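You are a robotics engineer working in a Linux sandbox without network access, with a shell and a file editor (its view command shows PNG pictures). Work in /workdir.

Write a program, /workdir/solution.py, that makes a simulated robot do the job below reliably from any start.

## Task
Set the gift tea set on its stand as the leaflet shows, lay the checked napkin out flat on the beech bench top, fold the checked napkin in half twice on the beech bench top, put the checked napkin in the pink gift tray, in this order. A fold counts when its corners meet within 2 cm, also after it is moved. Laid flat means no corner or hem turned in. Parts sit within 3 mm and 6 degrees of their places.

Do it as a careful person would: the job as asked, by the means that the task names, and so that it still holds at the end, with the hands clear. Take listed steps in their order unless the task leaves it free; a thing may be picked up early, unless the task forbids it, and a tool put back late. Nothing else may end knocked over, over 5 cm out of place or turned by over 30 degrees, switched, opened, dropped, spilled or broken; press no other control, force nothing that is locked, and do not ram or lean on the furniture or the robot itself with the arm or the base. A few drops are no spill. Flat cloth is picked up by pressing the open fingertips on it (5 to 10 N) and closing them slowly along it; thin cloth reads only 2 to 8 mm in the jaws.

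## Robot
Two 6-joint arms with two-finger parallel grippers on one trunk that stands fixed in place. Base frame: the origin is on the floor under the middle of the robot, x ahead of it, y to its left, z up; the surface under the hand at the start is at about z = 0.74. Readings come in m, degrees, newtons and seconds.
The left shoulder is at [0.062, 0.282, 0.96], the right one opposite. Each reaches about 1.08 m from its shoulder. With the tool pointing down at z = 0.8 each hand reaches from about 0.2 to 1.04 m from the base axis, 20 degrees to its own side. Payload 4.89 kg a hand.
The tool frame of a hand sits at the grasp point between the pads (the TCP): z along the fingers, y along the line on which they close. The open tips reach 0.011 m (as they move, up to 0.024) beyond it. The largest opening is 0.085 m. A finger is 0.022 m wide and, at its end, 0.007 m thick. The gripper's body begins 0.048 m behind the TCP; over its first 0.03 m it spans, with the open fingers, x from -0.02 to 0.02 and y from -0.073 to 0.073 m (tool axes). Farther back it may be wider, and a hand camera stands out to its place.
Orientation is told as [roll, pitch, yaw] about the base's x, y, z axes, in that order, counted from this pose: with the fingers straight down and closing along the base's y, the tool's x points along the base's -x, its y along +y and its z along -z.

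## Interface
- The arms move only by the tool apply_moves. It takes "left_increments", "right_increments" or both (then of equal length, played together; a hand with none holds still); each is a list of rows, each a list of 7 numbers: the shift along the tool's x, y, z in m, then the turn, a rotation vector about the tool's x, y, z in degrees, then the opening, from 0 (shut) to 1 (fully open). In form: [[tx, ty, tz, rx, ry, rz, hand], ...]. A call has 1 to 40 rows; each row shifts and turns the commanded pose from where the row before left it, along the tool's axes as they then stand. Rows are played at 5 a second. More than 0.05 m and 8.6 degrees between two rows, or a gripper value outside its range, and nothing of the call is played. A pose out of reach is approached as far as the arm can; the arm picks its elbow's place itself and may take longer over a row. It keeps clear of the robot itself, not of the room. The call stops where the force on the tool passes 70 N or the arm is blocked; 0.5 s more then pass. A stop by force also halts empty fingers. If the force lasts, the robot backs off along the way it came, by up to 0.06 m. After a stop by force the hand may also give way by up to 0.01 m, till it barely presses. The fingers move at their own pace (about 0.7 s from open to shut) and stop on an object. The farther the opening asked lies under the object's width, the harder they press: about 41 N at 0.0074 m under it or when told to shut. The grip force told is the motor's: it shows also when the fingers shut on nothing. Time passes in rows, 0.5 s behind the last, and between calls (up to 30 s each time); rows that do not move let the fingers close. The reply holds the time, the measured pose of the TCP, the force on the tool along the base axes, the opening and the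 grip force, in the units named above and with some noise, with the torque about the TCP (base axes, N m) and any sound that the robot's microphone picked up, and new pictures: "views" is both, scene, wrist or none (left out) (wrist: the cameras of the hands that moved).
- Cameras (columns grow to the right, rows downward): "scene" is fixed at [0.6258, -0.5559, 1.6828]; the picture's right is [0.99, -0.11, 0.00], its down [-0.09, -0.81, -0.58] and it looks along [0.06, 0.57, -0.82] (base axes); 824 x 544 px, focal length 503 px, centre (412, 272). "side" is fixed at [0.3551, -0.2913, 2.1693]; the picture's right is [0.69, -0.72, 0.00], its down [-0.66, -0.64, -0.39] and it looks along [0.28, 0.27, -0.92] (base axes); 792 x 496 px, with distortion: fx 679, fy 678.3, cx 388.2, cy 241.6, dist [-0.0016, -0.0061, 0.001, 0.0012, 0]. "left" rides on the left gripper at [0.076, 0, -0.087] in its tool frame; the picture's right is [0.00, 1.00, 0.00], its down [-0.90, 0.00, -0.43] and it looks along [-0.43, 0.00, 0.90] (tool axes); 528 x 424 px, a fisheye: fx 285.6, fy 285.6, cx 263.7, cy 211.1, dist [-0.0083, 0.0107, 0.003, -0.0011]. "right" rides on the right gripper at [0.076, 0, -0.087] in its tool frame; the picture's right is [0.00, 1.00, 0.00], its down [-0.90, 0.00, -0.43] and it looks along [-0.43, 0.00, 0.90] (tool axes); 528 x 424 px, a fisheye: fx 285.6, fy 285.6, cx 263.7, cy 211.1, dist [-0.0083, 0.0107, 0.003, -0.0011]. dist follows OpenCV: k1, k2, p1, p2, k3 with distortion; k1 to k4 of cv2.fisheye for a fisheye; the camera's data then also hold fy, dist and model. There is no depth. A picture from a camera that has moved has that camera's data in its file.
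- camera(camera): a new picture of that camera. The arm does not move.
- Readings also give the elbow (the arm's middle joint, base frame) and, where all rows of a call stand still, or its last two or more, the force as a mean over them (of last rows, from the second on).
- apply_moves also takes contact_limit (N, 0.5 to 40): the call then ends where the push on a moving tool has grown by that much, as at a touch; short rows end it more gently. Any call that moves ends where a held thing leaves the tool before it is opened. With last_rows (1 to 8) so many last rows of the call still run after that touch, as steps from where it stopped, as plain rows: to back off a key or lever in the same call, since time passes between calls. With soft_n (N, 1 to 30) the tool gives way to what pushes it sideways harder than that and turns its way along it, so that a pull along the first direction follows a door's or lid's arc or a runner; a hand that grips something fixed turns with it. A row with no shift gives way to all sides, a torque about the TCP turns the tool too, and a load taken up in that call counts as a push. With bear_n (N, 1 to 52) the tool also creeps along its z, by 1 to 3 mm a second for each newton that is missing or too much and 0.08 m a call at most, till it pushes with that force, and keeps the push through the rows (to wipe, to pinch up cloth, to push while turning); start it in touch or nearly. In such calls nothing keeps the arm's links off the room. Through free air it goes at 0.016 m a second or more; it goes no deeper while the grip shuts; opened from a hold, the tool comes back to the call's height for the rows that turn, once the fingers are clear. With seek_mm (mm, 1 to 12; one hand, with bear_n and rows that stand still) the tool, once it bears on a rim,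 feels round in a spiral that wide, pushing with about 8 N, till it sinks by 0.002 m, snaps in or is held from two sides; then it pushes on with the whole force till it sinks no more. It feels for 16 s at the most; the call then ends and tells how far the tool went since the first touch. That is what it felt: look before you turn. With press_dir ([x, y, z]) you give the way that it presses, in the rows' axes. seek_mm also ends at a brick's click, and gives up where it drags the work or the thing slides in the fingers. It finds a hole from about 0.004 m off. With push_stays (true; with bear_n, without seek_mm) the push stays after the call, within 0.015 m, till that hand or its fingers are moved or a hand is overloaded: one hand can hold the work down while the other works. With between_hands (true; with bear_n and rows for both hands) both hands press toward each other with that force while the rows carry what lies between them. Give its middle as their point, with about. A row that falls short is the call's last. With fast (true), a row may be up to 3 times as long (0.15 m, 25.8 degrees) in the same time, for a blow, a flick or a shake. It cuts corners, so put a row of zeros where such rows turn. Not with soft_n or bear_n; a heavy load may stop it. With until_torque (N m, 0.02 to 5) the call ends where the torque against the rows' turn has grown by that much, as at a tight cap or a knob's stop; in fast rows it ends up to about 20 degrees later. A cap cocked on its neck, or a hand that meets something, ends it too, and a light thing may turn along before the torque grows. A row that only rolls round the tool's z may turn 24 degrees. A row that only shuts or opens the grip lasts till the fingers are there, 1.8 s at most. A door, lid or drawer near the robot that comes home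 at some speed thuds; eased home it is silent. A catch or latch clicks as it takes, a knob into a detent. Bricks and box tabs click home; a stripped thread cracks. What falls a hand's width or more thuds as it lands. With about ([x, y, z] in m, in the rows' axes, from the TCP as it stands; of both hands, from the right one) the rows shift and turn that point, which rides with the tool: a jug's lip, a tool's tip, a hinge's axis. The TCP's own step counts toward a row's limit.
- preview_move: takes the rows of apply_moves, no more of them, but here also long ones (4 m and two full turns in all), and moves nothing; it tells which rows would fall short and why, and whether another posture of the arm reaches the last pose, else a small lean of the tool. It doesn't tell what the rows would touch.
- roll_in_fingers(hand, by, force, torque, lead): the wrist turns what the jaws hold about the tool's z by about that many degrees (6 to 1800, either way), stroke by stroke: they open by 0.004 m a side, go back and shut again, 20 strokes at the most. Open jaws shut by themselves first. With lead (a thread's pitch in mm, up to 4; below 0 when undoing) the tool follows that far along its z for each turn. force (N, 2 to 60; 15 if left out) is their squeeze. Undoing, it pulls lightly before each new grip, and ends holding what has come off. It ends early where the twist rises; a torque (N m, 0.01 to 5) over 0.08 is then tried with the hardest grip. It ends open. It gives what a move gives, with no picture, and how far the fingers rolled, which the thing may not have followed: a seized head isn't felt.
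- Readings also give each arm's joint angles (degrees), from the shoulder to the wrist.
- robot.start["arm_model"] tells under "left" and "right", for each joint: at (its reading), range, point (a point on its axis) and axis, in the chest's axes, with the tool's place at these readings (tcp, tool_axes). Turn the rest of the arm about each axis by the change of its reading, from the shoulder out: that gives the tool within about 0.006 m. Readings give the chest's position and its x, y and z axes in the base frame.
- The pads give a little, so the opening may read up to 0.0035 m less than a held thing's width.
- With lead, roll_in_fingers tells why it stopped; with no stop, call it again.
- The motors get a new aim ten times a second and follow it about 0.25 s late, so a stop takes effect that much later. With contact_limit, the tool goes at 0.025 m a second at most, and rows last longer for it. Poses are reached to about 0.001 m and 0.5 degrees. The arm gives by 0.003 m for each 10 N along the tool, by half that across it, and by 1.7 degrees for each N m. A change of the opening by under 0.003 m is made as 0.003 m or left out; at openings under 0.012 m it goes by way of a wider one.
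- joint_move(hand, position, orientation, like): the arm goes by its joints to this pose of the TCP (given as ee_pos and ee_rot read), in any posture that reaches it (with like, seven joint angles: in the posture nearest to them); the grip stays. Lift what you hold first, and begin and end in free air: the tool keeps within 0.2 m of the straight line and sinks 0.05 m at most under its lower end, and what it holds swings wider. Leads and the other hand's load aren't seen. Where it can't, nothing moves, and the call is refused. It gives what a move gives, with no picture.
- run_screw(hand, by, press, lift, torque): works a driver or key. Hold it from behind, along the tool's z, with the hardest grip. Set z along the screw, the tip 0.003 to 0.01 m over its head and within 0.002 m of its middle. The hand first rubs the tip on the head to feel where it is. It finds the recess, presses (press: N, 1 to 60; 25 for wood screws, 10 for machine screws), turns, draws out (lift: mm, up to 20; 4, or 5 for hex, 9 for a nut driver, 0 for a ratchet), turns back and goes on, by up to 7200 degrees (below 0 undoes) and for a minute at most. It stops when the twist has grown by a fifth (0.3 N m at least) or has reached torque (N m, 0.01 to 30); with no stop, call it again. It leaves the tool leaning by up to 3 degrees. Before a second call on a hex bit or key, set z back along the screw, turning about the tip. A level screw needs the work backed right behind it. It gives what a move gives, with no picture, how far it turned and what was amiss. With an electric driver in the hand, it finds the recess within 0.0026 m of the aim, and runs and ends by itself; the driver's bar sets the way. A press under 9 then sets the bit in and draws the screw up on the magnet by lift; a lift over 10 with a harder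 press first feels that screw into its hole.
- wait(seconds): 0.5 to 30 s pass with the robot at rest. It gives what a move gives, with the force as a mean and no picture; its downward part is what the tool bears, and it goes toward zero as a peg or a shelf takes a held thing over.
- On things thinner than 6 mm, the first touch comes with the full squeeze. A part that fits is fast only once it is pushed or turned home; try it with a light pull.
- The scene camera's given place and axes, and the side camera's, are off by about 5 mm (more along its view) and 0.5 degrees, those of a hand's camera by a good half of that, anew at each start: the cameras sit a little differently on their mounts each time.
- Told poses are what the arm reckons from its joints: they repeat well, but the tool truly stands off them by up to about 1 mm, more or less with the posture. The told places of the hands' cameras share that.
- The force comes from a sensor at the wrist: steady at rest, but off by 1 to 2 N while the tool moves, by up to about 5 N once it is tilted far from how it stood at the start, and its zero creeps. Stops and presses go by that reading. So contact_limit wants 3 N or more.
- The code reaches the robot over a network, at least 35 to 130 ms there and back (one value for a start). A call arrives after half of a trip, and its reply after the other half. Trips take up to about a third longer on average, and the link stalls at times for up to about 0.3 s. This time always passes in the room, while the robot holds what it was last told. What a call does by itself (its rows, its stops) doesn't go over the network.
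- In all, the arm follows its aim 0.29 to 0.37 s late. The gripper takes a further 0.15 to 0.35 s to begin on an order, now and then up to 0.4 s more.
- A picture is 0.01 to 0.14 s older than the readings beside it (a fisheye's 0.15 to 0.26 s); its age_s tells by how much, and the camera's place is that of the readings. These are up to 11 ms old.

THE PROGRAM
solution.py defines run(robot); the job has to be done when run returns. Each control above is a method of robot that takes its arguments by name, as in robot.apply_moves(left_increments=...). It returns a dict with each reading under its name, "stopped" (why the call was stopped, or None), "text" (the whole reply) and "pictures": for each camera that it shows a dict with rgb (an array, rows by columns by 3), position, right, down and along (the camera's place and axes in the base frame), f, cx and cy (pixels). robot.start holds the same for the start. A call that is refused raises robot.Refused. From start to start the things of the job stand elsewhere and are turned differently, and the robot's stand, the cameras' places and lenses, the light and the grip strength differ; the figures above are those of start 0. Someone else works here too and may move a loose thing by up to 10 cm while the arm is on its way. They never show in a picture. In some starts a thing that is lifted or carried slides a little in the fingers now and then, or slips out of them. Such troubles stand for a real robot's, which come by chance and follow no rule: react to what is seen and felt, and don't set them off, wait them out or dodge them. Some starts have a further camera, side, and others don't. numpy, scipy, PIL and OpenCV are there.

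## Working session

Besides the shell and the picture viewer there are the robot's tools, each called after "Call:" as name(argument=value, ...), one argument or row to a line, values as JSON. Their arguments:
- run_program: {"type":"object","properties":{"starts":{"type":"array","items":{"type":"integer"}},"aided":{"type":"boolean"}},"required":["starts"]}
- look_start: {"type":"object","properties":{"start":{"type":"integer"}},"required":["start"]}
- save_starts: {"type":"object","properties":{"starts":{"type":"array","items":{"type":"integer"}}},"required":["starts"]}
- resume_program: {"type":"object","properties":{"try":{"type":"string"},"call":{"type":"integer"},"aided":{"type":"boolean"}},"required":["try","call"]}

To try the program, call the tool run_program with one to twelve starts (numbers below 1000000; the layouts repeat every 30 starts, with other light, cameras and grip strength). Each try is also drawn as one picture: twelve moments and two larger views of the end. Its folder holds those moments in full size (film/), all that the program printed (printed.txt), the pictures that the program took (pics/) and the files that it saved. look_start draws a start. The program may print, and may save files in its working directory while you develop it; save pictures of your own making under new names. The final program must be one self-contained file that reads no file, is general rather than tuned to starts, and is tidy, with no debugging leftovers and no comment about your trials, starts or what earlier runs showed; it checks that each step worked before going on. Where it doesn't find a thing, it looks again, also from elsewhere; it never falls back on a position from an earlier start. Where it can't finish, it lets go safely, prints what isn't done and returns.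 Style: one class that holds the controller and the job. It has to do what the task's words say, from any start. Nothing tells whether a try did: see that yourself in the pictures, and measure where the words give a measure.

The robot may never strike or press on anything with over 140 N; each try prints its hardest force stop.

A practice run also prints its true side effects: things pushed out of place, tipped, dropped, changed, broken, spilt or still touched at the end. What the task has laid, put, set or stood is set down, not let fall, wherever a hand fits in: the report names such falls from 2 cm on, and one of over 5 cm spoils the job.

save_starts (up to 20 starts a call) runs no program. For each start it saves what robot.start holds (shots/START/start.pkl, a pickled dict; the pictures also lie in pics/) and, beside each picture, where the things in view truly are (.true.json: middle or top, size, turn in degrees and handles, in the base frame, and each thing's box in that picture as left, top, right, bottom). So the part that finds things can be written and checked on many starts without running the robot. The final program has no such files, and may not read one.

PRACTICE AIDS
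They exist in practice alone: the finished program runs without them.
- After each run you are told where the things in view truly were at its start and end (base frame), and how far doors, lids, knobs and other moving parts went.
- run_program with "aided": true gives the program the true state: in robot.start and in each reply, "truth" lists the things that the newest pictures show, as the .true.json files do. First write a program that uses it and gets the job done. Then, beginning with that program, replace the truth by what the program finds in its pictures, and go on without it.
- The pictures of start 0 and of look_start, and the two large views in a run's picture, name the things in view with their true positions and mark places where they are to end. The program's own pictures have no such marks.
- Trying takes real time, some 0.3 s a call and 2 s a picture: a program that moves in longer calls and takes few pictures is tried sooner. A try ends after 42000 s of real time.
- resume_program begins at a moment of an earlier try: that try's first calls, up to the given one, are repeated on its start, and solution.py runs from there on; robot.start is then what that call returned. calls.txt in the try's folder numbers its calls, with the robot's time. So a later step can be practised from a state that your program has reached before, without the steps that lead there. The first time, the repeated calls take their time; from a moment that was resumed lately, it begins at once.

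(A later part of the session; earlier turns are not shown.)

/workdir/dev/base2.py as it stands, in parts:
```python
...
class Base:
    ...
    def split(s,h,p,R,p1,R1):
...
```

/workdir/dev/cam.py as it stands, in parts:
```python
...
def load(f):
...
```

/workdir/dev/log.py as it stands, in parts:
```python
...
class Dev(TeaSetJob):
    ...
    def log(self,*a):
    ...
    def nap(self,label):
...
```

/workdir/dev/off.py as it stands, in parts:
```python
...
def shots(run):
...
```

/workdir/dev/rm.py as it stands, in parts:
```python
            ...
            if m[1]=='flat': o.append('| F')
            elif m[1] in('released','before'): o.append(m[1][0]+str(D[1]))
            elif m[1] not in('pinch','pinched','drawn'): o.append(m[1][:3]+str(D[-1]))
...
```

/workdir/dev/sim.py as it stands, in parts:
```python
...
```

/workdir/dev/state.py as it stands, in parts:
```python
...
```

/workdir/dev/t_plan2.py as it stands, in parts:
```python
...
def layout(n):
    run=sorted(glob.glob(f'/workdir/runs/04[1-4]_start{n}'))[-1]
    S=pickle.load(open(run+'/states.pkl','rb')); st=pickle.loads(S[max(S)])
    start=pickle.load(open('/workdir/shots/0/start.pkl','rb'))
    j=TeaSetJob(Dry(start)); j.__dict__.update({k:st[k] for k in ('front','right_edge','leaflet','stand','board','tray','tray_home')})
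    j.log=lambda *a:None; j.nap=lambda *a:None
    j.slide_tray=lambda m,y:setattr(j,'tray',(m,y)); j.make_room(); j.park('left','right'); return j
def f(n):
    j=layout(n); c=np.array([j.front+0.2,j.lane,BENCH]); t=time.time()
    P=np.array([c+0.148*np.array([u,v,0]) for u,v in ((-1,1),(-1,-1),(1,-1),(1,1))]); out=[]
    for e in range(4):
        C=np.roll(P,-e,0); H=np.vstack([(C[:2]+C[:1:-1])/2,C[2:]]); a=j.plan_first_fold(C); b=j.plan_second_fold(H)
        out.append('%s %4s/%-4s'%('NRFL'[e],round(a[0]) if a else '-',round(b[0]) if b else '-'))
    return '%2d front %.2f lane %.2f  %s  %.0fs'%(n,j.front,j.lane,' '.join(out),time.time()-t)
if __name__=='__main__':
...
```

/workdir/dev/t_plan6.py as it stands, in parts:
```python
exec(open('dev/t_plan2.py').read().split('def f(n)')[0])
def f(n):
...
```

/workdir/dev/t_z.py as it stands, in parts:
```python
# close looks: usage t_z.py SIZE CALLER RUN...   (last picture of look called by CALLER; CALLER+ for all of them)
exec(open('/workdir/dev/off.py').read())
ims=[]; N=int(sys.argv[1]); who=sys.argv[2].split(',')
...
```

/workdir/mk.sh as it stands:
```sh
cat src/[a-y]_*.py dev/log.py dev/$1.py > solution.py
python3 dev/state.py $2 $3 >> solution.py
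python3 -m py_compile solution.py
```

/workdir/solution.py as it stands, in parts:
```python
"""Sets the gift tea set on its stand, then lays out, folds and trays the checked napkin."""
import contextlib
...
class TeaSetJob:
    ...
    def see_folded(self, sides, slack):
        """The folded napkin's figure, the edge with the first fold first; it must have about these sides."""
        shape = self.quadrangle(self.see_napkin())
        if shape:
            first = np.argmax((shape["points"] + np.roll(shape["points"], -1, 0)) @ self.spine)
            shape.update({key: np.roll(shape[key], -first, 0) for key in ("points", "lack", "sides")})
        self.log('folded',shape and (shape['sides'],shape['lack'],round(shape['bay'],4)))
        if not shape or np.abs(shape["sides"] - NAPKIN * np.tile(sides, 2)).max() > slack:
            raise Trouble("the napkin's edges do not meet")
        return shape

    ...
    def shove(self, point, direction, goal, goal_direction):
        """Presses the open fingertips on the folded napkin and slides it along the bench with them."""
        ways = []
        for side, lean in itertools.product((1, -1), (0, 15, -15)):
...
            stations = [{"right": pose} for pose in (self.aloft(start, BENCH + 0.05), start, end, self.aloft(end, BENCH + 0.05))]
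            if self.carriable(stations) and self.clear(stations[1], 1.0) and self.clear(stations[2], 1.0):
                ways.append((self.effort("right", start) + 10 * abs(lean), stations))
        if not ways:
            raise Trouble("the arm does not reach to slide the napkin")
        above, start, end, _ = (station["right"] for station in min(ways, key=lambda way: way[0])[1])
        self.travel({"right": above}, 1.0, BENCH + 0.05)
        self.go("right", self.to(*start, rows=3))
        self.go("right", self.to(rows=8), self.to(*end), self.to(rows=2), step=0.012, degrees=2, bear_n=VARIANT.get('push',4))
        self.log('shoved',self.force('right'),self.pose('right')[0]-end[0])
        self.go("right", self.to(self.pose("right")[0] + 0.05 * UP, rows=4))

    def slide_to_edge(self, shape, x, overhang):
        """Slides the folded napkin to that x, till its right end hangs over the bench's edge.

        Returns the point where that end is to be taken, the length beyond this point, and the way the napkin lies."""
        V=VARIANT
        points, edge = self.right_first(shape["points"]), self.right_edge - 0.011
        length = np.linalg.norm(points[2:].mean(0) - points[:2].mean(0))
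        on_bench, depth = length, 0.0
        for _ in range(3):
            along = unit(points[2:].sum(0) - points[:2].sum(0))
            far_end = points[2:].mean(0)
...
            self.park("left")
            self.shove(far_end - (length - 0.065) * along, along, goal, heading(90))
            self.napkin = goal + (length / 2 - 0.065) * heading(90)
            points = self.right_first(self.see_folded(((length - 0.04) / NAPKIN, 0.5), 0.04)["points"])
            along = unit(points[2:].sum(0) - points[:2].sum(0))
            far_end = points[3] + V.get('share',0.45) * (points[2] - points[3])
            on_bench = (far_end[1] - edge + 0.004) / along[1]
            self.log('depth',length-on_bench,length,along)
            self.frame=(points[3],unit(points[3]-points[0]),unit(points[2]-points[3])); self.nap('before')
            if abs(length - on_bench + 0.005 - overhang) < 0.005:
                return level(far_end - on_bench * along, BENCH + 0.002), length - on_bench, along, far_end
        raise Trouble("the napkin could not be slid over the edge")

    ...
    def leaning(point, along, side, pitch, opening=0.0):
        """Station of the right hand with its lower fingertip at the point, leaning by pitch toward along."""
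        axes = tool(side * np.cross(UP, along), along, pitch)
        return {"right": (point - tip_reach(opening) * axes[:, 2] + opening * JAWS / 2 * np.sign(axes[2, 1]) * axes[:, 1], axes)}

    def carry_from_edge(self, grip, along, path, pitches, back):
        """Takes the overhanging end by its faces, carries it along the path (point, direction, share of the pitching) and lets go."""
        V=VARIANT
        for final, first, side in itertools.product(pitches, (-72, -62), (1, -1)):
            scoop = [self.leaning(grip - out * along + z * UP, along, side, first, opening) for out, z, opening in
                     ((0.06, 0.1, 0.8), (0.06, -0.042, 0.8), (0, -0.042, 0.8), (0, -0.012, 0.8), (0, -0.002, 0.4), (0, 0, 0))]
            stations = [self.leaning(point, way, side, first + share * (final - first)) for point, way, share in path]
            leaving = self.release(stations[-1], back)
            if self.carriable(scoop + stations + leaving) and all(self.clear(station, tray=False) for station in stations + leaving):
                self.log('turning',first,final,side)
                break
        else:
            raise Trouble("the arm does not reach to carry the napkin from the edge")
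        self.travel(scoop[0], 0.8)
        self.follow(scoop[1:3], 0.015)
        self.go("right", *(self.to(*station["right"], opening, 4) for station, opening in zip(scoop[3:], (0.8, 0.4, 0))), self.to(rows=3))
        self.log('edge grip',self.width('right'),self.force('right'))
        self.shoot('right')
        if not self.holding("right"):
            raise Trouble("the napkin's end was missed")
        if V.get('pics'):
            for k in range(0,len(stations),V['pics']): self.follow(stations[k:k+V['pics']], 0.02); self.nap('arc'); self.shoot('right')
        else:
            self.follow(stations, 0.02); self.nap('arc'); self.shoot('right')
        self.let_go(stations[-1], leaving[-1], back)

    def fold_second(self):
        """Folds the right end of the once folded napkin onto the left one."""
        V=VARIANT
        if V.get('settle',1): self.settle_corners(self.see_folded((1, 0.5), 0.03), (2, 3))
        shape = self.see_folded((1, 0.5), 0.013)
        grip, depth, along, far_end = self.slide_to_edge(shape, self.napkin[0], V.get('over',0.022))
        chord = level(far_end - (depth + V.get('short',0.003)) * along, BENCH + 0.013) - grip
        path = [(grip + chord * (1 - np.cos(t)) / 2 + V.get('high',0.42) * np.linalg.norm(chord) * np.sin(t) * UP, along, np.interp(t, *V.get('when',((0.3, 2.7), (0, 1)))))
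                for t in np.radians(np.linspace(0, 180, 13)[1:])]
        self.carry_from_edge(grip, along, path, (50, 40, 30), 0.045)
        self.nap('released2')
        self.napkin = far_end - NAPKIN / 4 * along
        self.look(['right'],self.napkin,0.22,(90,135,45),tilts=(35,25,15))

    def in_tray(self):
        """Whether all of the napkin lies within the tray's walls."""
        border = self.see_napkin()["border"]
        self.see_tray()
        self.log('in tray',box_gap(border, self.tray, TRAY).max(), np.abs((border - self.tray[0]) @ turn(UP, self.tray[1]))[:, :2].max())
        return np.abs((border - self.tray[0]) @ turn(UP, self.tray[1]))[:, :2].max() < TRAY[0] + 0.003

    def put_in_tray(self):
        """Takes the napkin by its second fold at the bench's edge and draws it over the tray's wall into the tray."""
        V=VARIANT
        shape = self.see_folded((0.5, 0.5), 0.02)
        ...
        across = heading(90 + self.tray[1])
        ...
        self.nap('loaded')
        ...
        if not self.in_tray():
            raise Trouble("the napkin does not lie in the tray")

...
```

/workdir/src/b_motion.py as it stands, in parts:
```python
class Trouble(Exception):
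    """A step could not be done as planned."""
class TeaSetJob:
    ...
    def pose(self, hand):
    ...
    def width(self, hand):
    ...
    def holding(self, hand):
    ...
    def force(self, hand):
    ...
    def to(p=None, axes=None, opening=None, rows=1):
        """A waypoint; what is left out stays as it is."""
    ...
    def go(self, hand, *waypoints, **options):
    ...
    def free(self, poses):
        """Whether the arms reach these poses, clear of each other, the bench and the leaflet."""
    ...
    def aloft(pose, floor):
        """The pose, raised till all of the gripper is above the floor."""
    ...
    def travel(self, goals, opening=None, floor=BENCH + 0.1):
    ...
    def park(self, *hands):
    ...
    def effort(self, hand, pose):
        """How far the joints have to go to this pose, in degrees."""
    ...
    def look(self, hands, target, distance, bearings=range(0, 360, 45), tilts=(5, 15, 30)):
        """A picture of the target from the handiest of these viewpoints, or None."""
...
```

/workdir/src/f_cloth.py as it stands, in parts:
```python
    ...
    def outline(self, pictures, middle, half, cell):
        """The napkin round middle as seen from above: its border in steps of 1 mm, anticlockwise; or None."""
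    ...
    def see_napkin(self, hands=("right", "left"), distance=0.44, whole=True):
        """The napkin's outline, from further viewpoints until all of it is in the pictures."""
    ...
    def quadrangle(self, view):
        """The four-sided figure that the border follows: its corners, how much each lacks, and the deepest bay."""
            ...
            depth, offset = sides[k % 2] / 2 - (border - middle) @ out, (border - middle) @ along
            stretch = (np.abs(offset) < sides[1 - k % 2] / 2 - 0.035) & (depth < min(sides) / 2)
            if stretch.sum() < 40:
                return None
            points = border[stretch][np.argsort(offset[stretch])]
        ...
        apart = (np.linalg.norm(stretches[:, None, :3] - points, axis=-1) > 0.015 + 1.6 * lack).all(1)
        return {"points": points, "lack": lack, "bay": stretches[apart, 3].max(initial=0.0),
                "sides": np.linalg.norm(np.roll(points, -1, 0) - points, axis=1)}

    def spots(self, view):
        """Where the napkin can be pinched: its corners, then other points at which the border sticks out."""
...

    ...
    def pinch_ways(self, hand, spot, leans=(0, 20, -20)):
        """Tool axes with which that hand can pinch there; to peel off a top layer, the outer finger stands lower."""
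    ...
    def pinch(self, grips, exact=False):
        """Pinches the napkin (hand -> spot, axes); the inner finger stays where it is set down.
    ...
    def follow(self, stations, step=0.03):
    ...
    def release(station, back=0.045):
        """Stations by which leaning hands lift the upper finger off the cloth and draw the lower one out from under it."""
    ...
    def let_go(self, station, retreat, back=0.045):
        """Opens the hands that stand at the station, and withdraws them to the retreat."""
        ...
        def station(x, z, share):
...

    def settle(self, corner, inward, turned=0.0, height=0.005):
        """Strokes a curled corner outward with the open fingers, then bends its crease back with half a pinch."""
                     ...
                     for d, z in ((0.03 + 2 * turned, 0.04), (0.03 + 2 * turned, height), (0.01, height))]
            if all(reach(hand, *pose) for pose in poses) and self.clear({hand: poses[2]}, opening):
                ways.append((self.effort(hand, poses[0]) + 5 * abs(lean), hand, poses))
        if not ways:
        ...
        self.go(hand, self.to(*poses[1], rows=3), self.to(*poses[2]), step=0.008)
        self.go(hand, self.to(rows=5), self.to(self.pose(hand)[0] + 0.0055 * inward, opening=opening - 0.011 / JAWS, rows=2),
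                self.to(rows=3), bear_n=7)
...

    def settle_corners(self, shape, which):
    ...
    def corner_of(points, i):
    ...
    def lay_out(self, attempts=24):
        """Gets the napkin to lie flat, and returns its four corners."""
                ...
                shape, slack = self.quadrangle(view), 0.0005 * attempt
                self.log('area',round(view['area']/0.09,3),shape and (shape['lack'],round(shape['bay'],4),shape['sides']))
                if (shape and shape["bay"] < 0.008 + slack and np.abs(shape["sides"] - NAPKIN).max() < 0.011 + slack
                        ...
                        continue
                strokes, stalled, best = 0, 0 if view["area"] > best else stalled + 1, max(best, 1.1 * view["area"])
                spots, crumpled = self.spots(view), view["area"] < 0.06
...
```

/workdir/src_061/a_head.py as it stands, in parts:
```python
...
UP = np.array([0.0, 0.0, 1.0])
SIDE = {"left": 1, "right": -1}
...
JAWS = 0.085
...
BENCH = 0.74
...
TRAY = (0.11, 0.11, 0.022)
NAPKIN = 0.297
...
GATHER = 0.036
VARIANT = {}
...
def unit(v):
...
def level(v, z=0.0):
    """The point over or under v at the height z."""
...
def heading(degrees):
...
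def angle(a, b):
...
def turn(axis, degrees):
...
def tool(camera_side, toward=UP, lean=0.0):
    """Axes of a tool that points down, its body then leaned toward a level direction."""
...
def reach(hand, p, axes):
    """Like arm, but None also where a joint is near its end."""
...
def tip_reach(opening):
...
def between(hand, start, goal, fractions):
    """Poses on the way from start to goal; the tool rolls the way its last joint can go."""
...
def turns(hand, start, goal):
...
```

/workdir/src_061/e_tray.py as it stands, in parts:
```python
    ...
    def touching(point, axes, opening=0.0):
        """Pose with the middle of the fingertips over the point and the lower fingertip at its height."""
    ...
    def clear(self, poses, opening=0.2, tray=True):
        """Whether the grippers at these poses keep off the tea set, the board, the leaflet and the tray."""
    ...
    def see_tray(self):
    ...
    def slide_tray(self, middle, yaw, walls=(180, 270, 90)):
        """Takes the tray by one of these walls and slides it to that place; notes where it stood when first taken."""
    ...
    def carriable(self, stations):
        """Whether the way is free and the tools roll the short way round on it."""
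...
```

```bash
cd /workdir && cp -r src src_067 && cat > src/g_fold.py <<'E'

    # ------------------------------------------------------------------ folding the napkin

    def fold_arc(self, hand, start, a, b, end):
        """Poses that carry a pinched point in an arc from a to b."""
        arc = np.radians(np.linspace(0, 180, 9)[1:])
        points = [level(a + (b - a) * (1 - np.cos(t)) / 2, BENCH + 0.008 + 0.32 * np.linalg.norm(b - a) * np.sin(t)) for t in arc]
        return [self.touching(point, pose[1]) for point, pose in zip(points, between(hand, start, end, np.minimum(arc / 2.7, 1)))]

    def landing_ways(self, hand, point, out, outer):
        """Costs and poses of a hand that leans out over the point with that finger (1 or -1) below."""
        ways = [(2 * (45 - lean) + abs(tilt), self.touching(point, turn(out, tilt) @ tool(outer * np.cross(UP, out), out, lean)))
                for lean in (45, 32, 20) for tilt in (0, 15, -15, 30, -30)]
        return [(cost, pose) for cost, pose in ways
                if all(reach(hand, *station[hand]) and self.clear(station) for station in [{hand: pose}, *self.release({hand: pose})])]

    def plan_fold(self, points):
        """Grips and stations that carry the first two corners over onto the opposite ones; or None.

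        The parts in the fingers unroll onto these corners; the pinches draw the napkin a little toward themselves."""
        hands = ("left", "right") if points[0, 1] > points[1, 1] else ("right", "left")
        spots, targets = ([self.corner_of(points, i) for i in pair] for pair in ((0, 1), (3, 2)))
        held = [level(spot["tip"] + GATHER * spot["inward"], BENCH + 0.012) for spot in spots]
        landings = [level(target["tip"] + (GATHER - 0.004) * target["inward"] + 0.005 * unit(points[0] - points[3]), BENCH + 0.008)
                    for target in targets]
        plans = []
        for fingers in itertools.product((1, -1), repeat=2):
            starts = [[(4 * angle(axes[:, 2], -UP), self.touching(point, axes)) for axes in self.pinch_ways(hand, spot, (0, 15, -15, 30, -30))
                       if finger * axes[:, 1] @ spot["inward"] > 0] for hand, spot, point, finger in zip(hands, spots, held, fingers)]
            ends = [self.landing_ways(hand, point, -target["inward"], finger)
                    for hand, target, point, finger in zip(hands, targets, landings, fingers)]
            starts, ends = (sorted(((a[0] + b[0], dict(zip(hands, (a[1], b[1])))) for a, b in itertools.product(*ways)),
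                                   key=lambda pair: pair[0]) for ways in (starts, ends))
            starts = itertools.islice((pair for pair in starts if self.free(pair[1])), 6)
            ends = itertools.islice((pair for pair in ends if all(map(self.free, [pair[1], *self.release(pair[1])]))), 5)
            plans += [(a[0] + b[0], a[1], b[1]) for a, b in itertools.product(starts, ends)]
        for cost, start, end in sorted(plans, key=lambda plan: plan[0]):
            arcs = [self.fold_arc(hand, start[hand], a, b, end[hand]) for hand, a, b in zip(hands, held, landings)]
            stations = [start, *(dict(zip(hands, pair)) for pair in zip(*arcs))]
            if (all(abs(turns(hand, start[hand], end[hand])[1]) < 150 for hand in SIDE)
                    and self.carriable([*stations, *self.release(end), stations[4]])):
                self.log('plan',round(cost),[(h,round(angle(start[h][1][:,2],-UP)),round(angle(end[h][1][:,2],-UP))) for h in hands])
                self.cost=cost
                return {hand: (spot, start[hand][1]) for hand, spot in zip(hands, spots)}, stations
        return None

    def see_folded(self, sides, slack, close=False):
        """The folded napkin's figure, the edge with the first fold first; it must have about these sides."""
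        shape = self.quadrangle(self.see_napkin())
        if shape:
            first = np.argmax((shape["points"] + np.roll(shape["points"], -1, 0)) @ self.spine)
            points = np.roll(shape["points"], -first, 0)
            shape = self.see_closely(points, (points[:2] + points[:1:-1]) / 2) if close else {key: np.roll(shape[key], -first, 0) for key in shape}
        self.log('folded',shape and (shape['sides'],shape['lack'],np.round(shape['bay'],4)))
        if not shape or np.abs(shape["sides"] - NAPKIN * np.tile(sides, 2)).max() > slack:
            raise Trouble("the napkin's edges do not meet")
        return shape

    @staticmethod
    def right_first(points):
        """Corners of the folded napkin (the first fold's ends first) in the order: right loose, right, left, left loose."""
        return points[[2, 1, 0, 3] if points[1, 1] < points[0, 1] else [3, 0, 1, 2]]

    def fold_first(self):
        """Lays the napkin out and folds it in half, if possible toward the robot."""
        points = self.lay_out()
        self.log('flat',points); self.frame=None; self.nap('flat')
        for corners in sorted((np.roll(points, -edge, 0) for edge in range(4)), key=lambda c: (c[3] - c[0])[0])[::3]:
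            plan = self.plan_fold(corners)
            if plan:
                break
        else:
            raise Trouble("the arms do not reach for the first fold")
        grips, stations = plan
        self.pinch(grips, exact=True)
        self.follow(stations, 0.02)
        self.let_go(stations[-1], stations[4])
        self.nap('released')
        self.napkin, self.spine = (corners.mean(0) + corners[2:].mean(0)) / 2, unit(corners[0] - corners[3])

    def shove(self, point, direction, goal, goal_direction):
        """Presses the open fingertips on the folded napkin and slides it along the bench with them."""
        ways = []
        for side, lean in itertools.product((1, -1), (0, 15, -15)):
            start, end = (self.touching(level(p, BENCH + 0.005), tool(side * d, d, lean), 1.0) for p, d in ((point, direction), (goal, goal_direction)))
            stations = [{"right": pose} for pose in (self.aloft(start, BENCH + 0.05), start, end, self.aloft(end, BENCH + 0.05))]
            if self.carriable(stations) and self.clear(stations[1], 1.0) and self.clear(stations[2], 1.0):
                ways.append((self.effort("right", start) + 10 * abs(lean), stations))
        if not ways:
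            raise Trouble("the arm does not reach to slide the napkin")
        above, start, end, _ = (station["right"] for station in min(ways, key=lambda way: way[0])[1])
        self.travel({"right": above}, 1.0, BENCH + 0.05)
        self.go("right", self.to(*start, rows=3))
        self.go("right", self.to(rows=8), self.to(*end), self.to(rows=2), step=0.012, degrees=2, bear_n=4)
        self.go("right", self.to(self.pose("right")[0] + 0.05 * UP, rows=4))

    def slide_to_edge(self, shape, x, overhang):
        """Slides the folded napkin to that x, till its right end hangs over the bench's edge.

        Returns the point where that end is to be taken, the length beyond it, the way to the left end, and that end."""
        points, edge = self.right_first(shape["points"]), self.right_edge - 0.011
        length = np.linalg.norm(points[2:].mean(0) - points[:2].mean(0))
        goal = np.array([x, edge + 0.065 - overhang, BENCH])
        for _ in range(3):
            along = unit(points[2:].sum(0) - points[:2].sum(0))
            self.park("left")
            self.shove(points[2:].mean(0) - (length - 0.065) * along, along, goal, heading(90))
            self.napkin = goal + (length / 2 - 0.065) * heading(90)
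            points = self.right_first(self.see_folded(((length - 0.04) / NAPKIN, 0.5), 0.04, close=length > 0.2)["points"])
            along = unit(points[2:].sum(0) - points[:2].sum(0))
            far_end = points[3] + VARIANT.get('share',0.45) * (points[2] - points[3])
            on_bench = (far_end[1] - edge + 0.004) / along[1]
            self.log('depth',length-on_bench,length,along)
            self.frame=(points[3],unit(points[3]-points[0]),unit(points[2]-points[3])); self.nap('before' if length>0.2 else 'slid')
            if abs(length - on_bench + 0.005 - overhang) < 0.005:
                return level(far_end - on_bench * along, BENCH + 0.002), length - on_bench, along, far_end
        raise Trouble("the napkin could not be slid over the edge")

    @staticmethod
    def leaning(point, along, side, pitch, opening=0.0):
        """Station of the right hand with its lower fingertip at the point, leaning by pitch toward along."""
        axes = tool(side * np.cross(UP, along), along, pitch)
        return {"right": (point - tip_reach(opening) * axes[:, 2] + opening * JAWS / 2 * np.sign(axes[2, 1]) * axes[:, 1], axes)}

    def carry_from_edge(self, grip, along, path, pitches, back):
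        """Takes the overhanging end by its faces, carries it along the path (point, direction, share of the pitching) and lets go."""
        for final, first, side in itertools.product(pitches, (-72, -62), (1, -1)):
            scoop = [self.leaning(grip - out * along + z * UP, along, side, first, opening) for out, z, opening in
                     ((0.06, 0.1, 0.8), (0.06, -0.042, 0.8), (0, -0.042, 0.8), (0, -0.012, 0.8), (0, -0.002, 0.4), (0, 0, 0))]
            stations = [self.leaning(point, way, side, first + share * (final - first)) for point, way, share in path]
            leaving = self.release(stations[-1], back)
            if self.carriable(scoop + stations + leaving) and all(self.clear(station, tray=False) for station in stations + leaving):
                self.log('turning',first,final,side)
                break
        else:
            raise Trouble("the arm does not reach to carry the napkin from the edge")
        self.travel(scoop[0], 0.8)
        self.follow(scoop[1:3], 0.015)
        self.go("right", *(self.to(*station["right"], opening, 4) for station, opening in zip(scoop[3:], (0.8, 0.4, 0))), self.to(rows=3))
        self.log('edge grip',self.width('right'),self.force('right'))
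        if not self.holding("right"):
            raise Trouble("the napkin's end was missed")
        self.follow(stations, 0.02); self.nap('arc')
        self.let_go(stations[-1], leaving[-1], back)

    def smooth(self, floor=0.0, bend=0.0):
        """Strokes the twice folded napkin's loose corners down."""
        points = self.right_first(self.see_folded((0.5, 0.5), 0.03)["points"]) if not floor else self.see_folded((0.5, 0.5), 0.03)["points"]
        stack = 3 if not floor else 2 + points[2:, 1].argmax()
        self.settle(points[stack], self.corner_of(points, stack)["inward"], 0.016, 0.007 + floor, bend)

    def fold_second(self):
        """Folds the right end of the once folded napkin onto the left one."""
        V=VARIANT
        self.settle_corners(self.see_folded((1, 0.5), 0.03), (2, 3))
        shape = self.see_folded((1, 0.5), 0.011, close=True)
        grip, depth, along, far_end = self.slide_to_edge(shape, self.napkin[0], 0.022)
        chord = level(far_end - (depth + V.get('short',0.007)) * along, BENCH + 0.013) - grip
        path = [(grip + chord * (1 - np.cos(t)) / 2 + 0.42 * np.linalg.norm(chord) * np.sin(t) * UP, along, np.interp(t, (0.3, 2.7), (0, 1)))
                for t in np.radians(np.linspace(0, 180, 13)[1:])]
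        self.carry_from_edge(grip, along, path, (50, 40, 30), 0.045)
        self.nap('released2')
        self.napkin = far_end - NAPKIN / 4 * along
        self.smooth(); self.nap('smoothed')
        self.look(['right'],self.napkin,0.22,(90,135,45),tilts=(35,25,15))

    def in_tray(self):
        """Whether all of the napkin lies within the tray's walls."""
        border = self.see_napkin()["border"]
        self.see_tray()
        self.log('in tray',np.abs((border - self.tray[0]) @ turn(UP, self.tray[1]))[:, :2].max())
        return np.abs((border - self.tray[0]) @ turn(UP, self.tray[1]))[:, :2].max() < TRAY[0] + 0.003

    def put_in_tray(self):
        """Takes the napkin by its second fold at the bench's edge and draws it over the tray's wall into the tray."""
        shape = self.see_folded((0.5, 0.5), 0.02)
        grip, depth, along, _ = self.slide_to_edge(shape, self.front + 0.11, 0.027)
        self.slide_tray(np.array([self.front + 0.34, self.right_edge + 0.15, BENCH]), 0.0)
        across = heading(90 + self.tray[1])
        path = [(grip + way * along + z * UP, along, share) for way, z, share in ((0.01, 0.05, 0.3), (0.05, 0.12, 0.7), (0.1, 0.165, 1))]
        path += [(self.tray[0] + way * across + z * UP, across, 1) for way, z in
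                 ((0.15, 0.165), (0.15, 0.135), (0.1, 0.115), (0.03, 0.06), (-0.02, 0.028), (depth - NAPKIN / 4, 0.016))]
        self.napkin = self.tray[0]
        self.carry_from_edge(grip, along, path, (-45, -35, -25), 0.03)
        self.nap('loaded')
        self.smooth(0.004); self.nap('stroked')
        self.look(['right'],self.napkin,0.22,(90,135,45),tilts=(35,25,15))
        self.see_folded((0.5, 0.5), 0.02, close=True)
        self.smooth(0.004, 0.011); self.nap('bent')
        if not self.in_tray():
            raise Trouble("the napkin does not lie in the tray")
E
python3 - <<'E'
p='/workdir/src/f_cloth.py'; s=open(p).read()
s=s.replace('''            stretch = (np.abs(offset) < sides[1 - k % 2] / 2 - 0.035) & (depth < min(sides) / 2)
            if stretch.sum() < 40:
''','''            stretch = (np.abs(offset) < max(0.03, sides[1 - k % 2] / 2 - 0.035)) & (depth < min(sides) / 2)
            if stretch.sum() < 40 or min(sides) < 0.07:
''')
s=s.replace('''    def spots(self, view):''','''    def see_closely(self, points, targets):
        """The figure with about these corners, in their order, from close looks straight down at the targets."""
        pictures = [self.look(SIDE, target, 0.22, tilts=(0, 12, 25)) for target in targets]
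        view = self.outline([picture for picture in pictures if picture], points.mean(0), 0.25, 0.0008)
        shape = view and len(view["cut"]) < 10 and self.quadrangle(view) or self.quadrangle(self.see_napkin())
        first = shape and np.linalg.norm(shape["points"] - points[0], axis=1).argmin()
        return shape and {key: np.roll(shape[key], -first, 0) for key in shape}

    def spots(self, view):''')
s=s.replace('''"bay": stretches[apart, 3].max(initial=0.0),''','''"bay": np.full(4, stretches[apart, 3].max(initial=0.0)),''')
s=s.replace("def settle(self, corner, inward, turned=0.0, height=0.005):","def settle(self, corner, inward, turned=0.0, height=0.005, bend=0.011):")
s=s.replace("self.clear({hand: poses[2]}, opening):\n                ways.append","self.clear({hand: poses[2]}, opening, tray=height < 0.01):\n                ways.append")
s=s.replace("self.pose(hand)[0] + 0.0055 * inward, opening=opening - 0.011 / JAWS, rows=2)","self.pose(hand)[0] + bend / 2 * inward, opening=opening - bend / JAWS, rows=2)")
old=s[s.index("                self.log('area'"):s.index("                strokes, stalled, best = 0,")]
new='''                self.log('area',round(view['area']/0.09,3),shape and (shape['lack'],round(shape['bay'][0],4),shape['sides']))
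                if (shape and shape["bay"].max() < 0.008 + slack and np.abs(shape["sides"] - NAPKIN).max() < 0.011 + slack
                        and shape["lack"].max() < 0.042):
                    curled = (shape["points"][:, 0] > shape["points"][:, 0].mean()) | (shape["lack"] > 0.014)
                    if strokes:
                        shape = self.see_closely(shape["points"], shape["points"]) or shape
                        curled = shape["lack"] > 0.0125 + (0.002 + slack) * (strokes > 1)
                        self.log('close',shape['points'],shape['lack'],shape['sides']); self.nap('close')
                    if not curled.any():
                        return shape["points"]
                    if strokes < 2 or strokes < 4 and shape["lack"].max() < max(0.022, lack - 0.005):
                        strokes, lack = strokes + 1, shape["lack"].max()
                        self.settle_corners(shape, np.flatnonzero(curled))
                        continue
'''
s=s.replace(old,new)
open(p,'w').write(s)
E
cat > dev/t_plan7.py <<'E'
exec(open('dev/t_plan2.py').read().split('def f(n)')[0].replace("04[1-4]_start{n}","04[1-46]_start{n}"))
def f(n):
    j=layout(n); out=[]
    for dx in (0.19,0.21,0.24):
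        c=np.array([j.front+dx,j.lane,BENCH])
        P=np.array([c+0.148*np.array([u,v,0]) for u,v in ((-1,1),(-1,-1),(1,-1),(1,1))])
        out.append('F%4s'%(round(j.cost) if j.plan_fold(np.roll(P,-2,0)) else '-'))
    return '%2d front %.2f lane %.2f  %s'%(n,j.front,j.lane,' '.join(out))
with Pool(2) as pool:
    R=list(pool.imap(f,range(30)))
    for a,b in zip(R[:15],R[15:]): print(a,'   ',b)
E
OMP_NUM_THREADS=1 python3 dev/t_plan7.py
```

```text
 0 front 0.44 lane -0.04  F   0 F   0 F  15     15 front 0.34 lane -0.09  F  56 F  56 F  60
 1 front 0.44 lane -0.08  F  15 F   0 F   0     16 front 0.29 lane -0.01  F 121 F 115 F 106
 2 front 0.29 lane -0.09  F  95 F  95 F  56     17 front 0.44 lane 0.00  F   0 F   0 F   0
 3 front 0.34 lane -0.05  F  82 F  80 F  45     18 front 0.39 lane -0.09  F  30 F  30 F  15
 4 front 0.39 lane -0.10  F  30 F  30 F  15     19 front 0.29 lane -0.18  F  95 F 110 F  86
 5 front 0.44 lane -0.04  F   0 F   0 F  15     20 front 0.34 lane -0.10  F  56 F  56 F  30
 6 front 0.34 lane -0.11  F  56 F  56 F  60     21 front 0.44 lane -0.04  F   0 F   0 F   0
 7 front 0.44 lane 0.00  F   0 F   0 F   0     22 front 0.29 lane -0.14  F  80 F  80 F  56
 8 front 0.39 lane -0.06  F  30 F  26 F  30     23 front 0.39 lane -0.14  F  30 F  30 F  15
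 9 front 0.34 lane -0.20  F  56 F  30 F  45     24 front 0.44 lane -0.03  F   0 F   0 F  15
10 front 0.34 lane -0.11  F  56 F  56 F  30     25 front 0.39 lane -0.02  F  52 F  15 F  15
11 front 0.44 lane -0.01  F   0 F  15 F  30     26 front 0.39 lane -0.09  F  30 F  30 F  45
12 front 0.44 lane -0.20  F  15 F  15 F  15     27 front 0.29 lane -0.16  F  80 F  80 F  86
13 front 0.44 lane -0.06  F  15 F   0 F  15     28 front 0.34 lane -0.14  F  56 F  71 F  45
14 front 0.34 lane 0.00  F 100 F  82 F  52     29 front 0.34 lane -0.07  F  71 F  65 F  45
```

```bash
cd /workdir && sh mk.sh m7 && echo "VARIANT=dict(tea=0)" >> solution.py && python3 -m py_compile solution.py && python3 - <<'E'
# offline check of see_closely / see_folded code paths on saved pictures
exec(open('/workdir/dev/off.py').read())
j,P=shots('067_start28'); S=pickle.load(open('/workdir/runs/067_start28/states.pkl','rb')); st=pickle.loads(S[max(S)])
j.__dict__.update({k:st[k] for k in ('front','right_edge','spine')}); j.log=lambda *a:print(*a)
Q=[p for p in P if p['by'][:3]==['look','see_napkin','see_folded']]
for p in Q[1:5]:
    j.napkin=np.array(p['truth']['checked napkin'][0]['centre']); j.look=lambda *a,**k:p
    for close in (False,True):
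        try: j.see_folded((0.7,0.5),0.2,close)
        except Exception as e: print(repr(e))
E
```

```text
folded (array([0.29741763, 0.14527313, 0.29379206, 0.15132588]), array([0.00341092, 0.00213502, 0.00812935, 0.01203182]), array([0.0029, 0.0029, 0.0029, 0.0029]))
folded (array([0.29776286, 0.14555848, 0.29430218, 0.15189795]), array([0.00378383, 0.00190579, 0.00815882, 0.01206208]), array([0.0026, 0.0026, 0.0026, 0.0026]))
folded (array([0.26358239, 0.14653966, 0.26410285, 0.14949193]), array([0.00235764, 0.00133517, 0.00143605, 0.0114687 ]), array([0.0026, 0.0026, 0.0026, 0.0026]))
folded (array([0.26464603, 0.1469327 , 0.26414991, 0.1499857 ]), array([0.00253866, 0.00174158, 0.00136534, 0.01126232]), array([0.002, 0.002, 0.002, 0.002]))
folded (array([0.1488098 , 0.14849627, 0.14830385, 0.15359975]), array([0.00727566, 0.00138948, 0.00248166, 0.01052399]), array([0.0022, 0.0022, 0.0022, 0.0022]))
folded (array([0.14896142, 0.14945112, 0.14907681, 0.1540097 ]), array([0.00721918, 0.00139672, 0.00254542, 0.01094126]), array([0.0025, 0.0025, 0.0025, 0.0025]))
folded (array([0.11294986, 0.15375387, 0.10835618, 0.14865143]), array([0.00789644, 0.00049788, 0.00490353, 0.00762518]), array([0.0019, 0.0019, 0.0019, 0.0019]))
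folded (array([0.11296914, 0.15385692, 0.10957467, 0.14904718]), array([0.00729519, 0.0004103 , 0.00478279, 0.00795574]), array([0.0015, 0.0015, 0.0015, 0.0015]))
```

```bash
cd /workdir && ls && wc -l src/*.py solution.py && tail -40 solution.py
```

```text
__pycache__
dev
lg.sh
mk.sh
mont.py
pics
runs
shots
solution.py
src
src_061
src_067
start0
truth.py
v
   225 src/a_head.py
   178 src/a_model.py
   247 src/b_motion.py
   149 src/c_scene.py
   349 src/d_tea.py
    55 src/e_tray.py
   402 src/f_cloth.py
   191 src/g_fold.py
    17 src/h_job.py
  1883 solution.py
  3696 total
        while f and len(names)<4: names.append(f.f_code.co_name); f=f.f_back
        self.shots[-1]['by']=names
        nap=self.seen_truth.get('checked napkin')
        self.log('shot',len(self.shots)-1,hand,'/'.join(names[:3]),([[round(1000*o[0]),round(1000*o[1]),round(1000*o[2]-740)] for o in nap[0]['own_corners']],nap[0]['lies_open']) if nap and self.tag=='cloth' else '')
        return self.develop(hand,raw)
    def told(self,kind,pose):
        c=pose[0]+pose[1]@{'pot':[0.0041,0,0.0235],'lid':[0,0,0.013],'cup':[0.0017,0,0.0115]}[kind]
        out='at %s tilt %.1f yaw %.1f'%((1000*c).round(1),angle(pose[1][:,2],UP),bearing_of(pose[1][:,0]))
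        T=self.seen_truth.get({'pot':'gift teapot','lid':'coiled teapot lid','cup':'gift teacup'}[kind])
        if T:
            t=min(T,key=lambda t:np.linalg.norm(t['centre']-c)); out+=' ERR %s true tilt %d yaw %d'%((1000*(c-t['centre'])).round(1),t['tilt'],t['yaw'])
        return out
    def nap(self,label):
        self.note(self.robot.camera(camera='scene')); nap=self.seen_truth.get('checked napkin')
        if nap:
            C=np.array(nap[0]['own_corners']); D=sorted(round(1000*np.linalg.norm(a-b)) for a,b in itertools.combinations(C,2))
            self.log('NAP',label,[[round(1000*o[0]),round(1000*o[1]),round(1000*o[2]-740)] for o in C],D,nap[0]['lies_open'])
            if getattr(self,'frame',None):
                o,u,v=self.frame; o=C.mean(0) if label in('pinched','drawn','loaded','end') else o
                self.log('REL',label,' '.join('%d,%d,%d'%(1000*(c-o)@u,1000*(c-o)@v,1000*c[2]-740) for c in C),'max',max([d for d in D if d<100] or [0]),'top',round(1000*nap[0]['top_z']-740))
    def finish(self):
        self.robot.states[self.robot.n]=pickle.dumps({a:v for a,v in self.__dict__.items() if a not in('robot','reading','shots','truth','seen_truth','lines')})
        pickle.dump(self.shots,open('shots.pkl','wb')); pickle.dump(self.robot.states,open('states.pkl','wb'))
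def run(robot):
    j=Dev(robot)
    try: main(j)
    except Exception as e: print(repr(e)[:200]); j.log(traceback.format_exc())
    j.finish()
def main(j):
    V=globals().get('VARIANT',{})
    if not STATE:
        P=j.survey()
        if V.get('tea',1): j.take_stock(P); j.set_tea()
    j.tag='cloth'
    j.pack_napkin(); j.park('left')
    j.slide_tray(*j.tray_home,walls=(270,90,180)); j.nap('end')
    if V.get('tea',1): j.tag=''; j.heap=j.heap[:0]; j.set_tea()
    j.park('left','right')
STATE=None
VARIANT=dict(tea=0)
```

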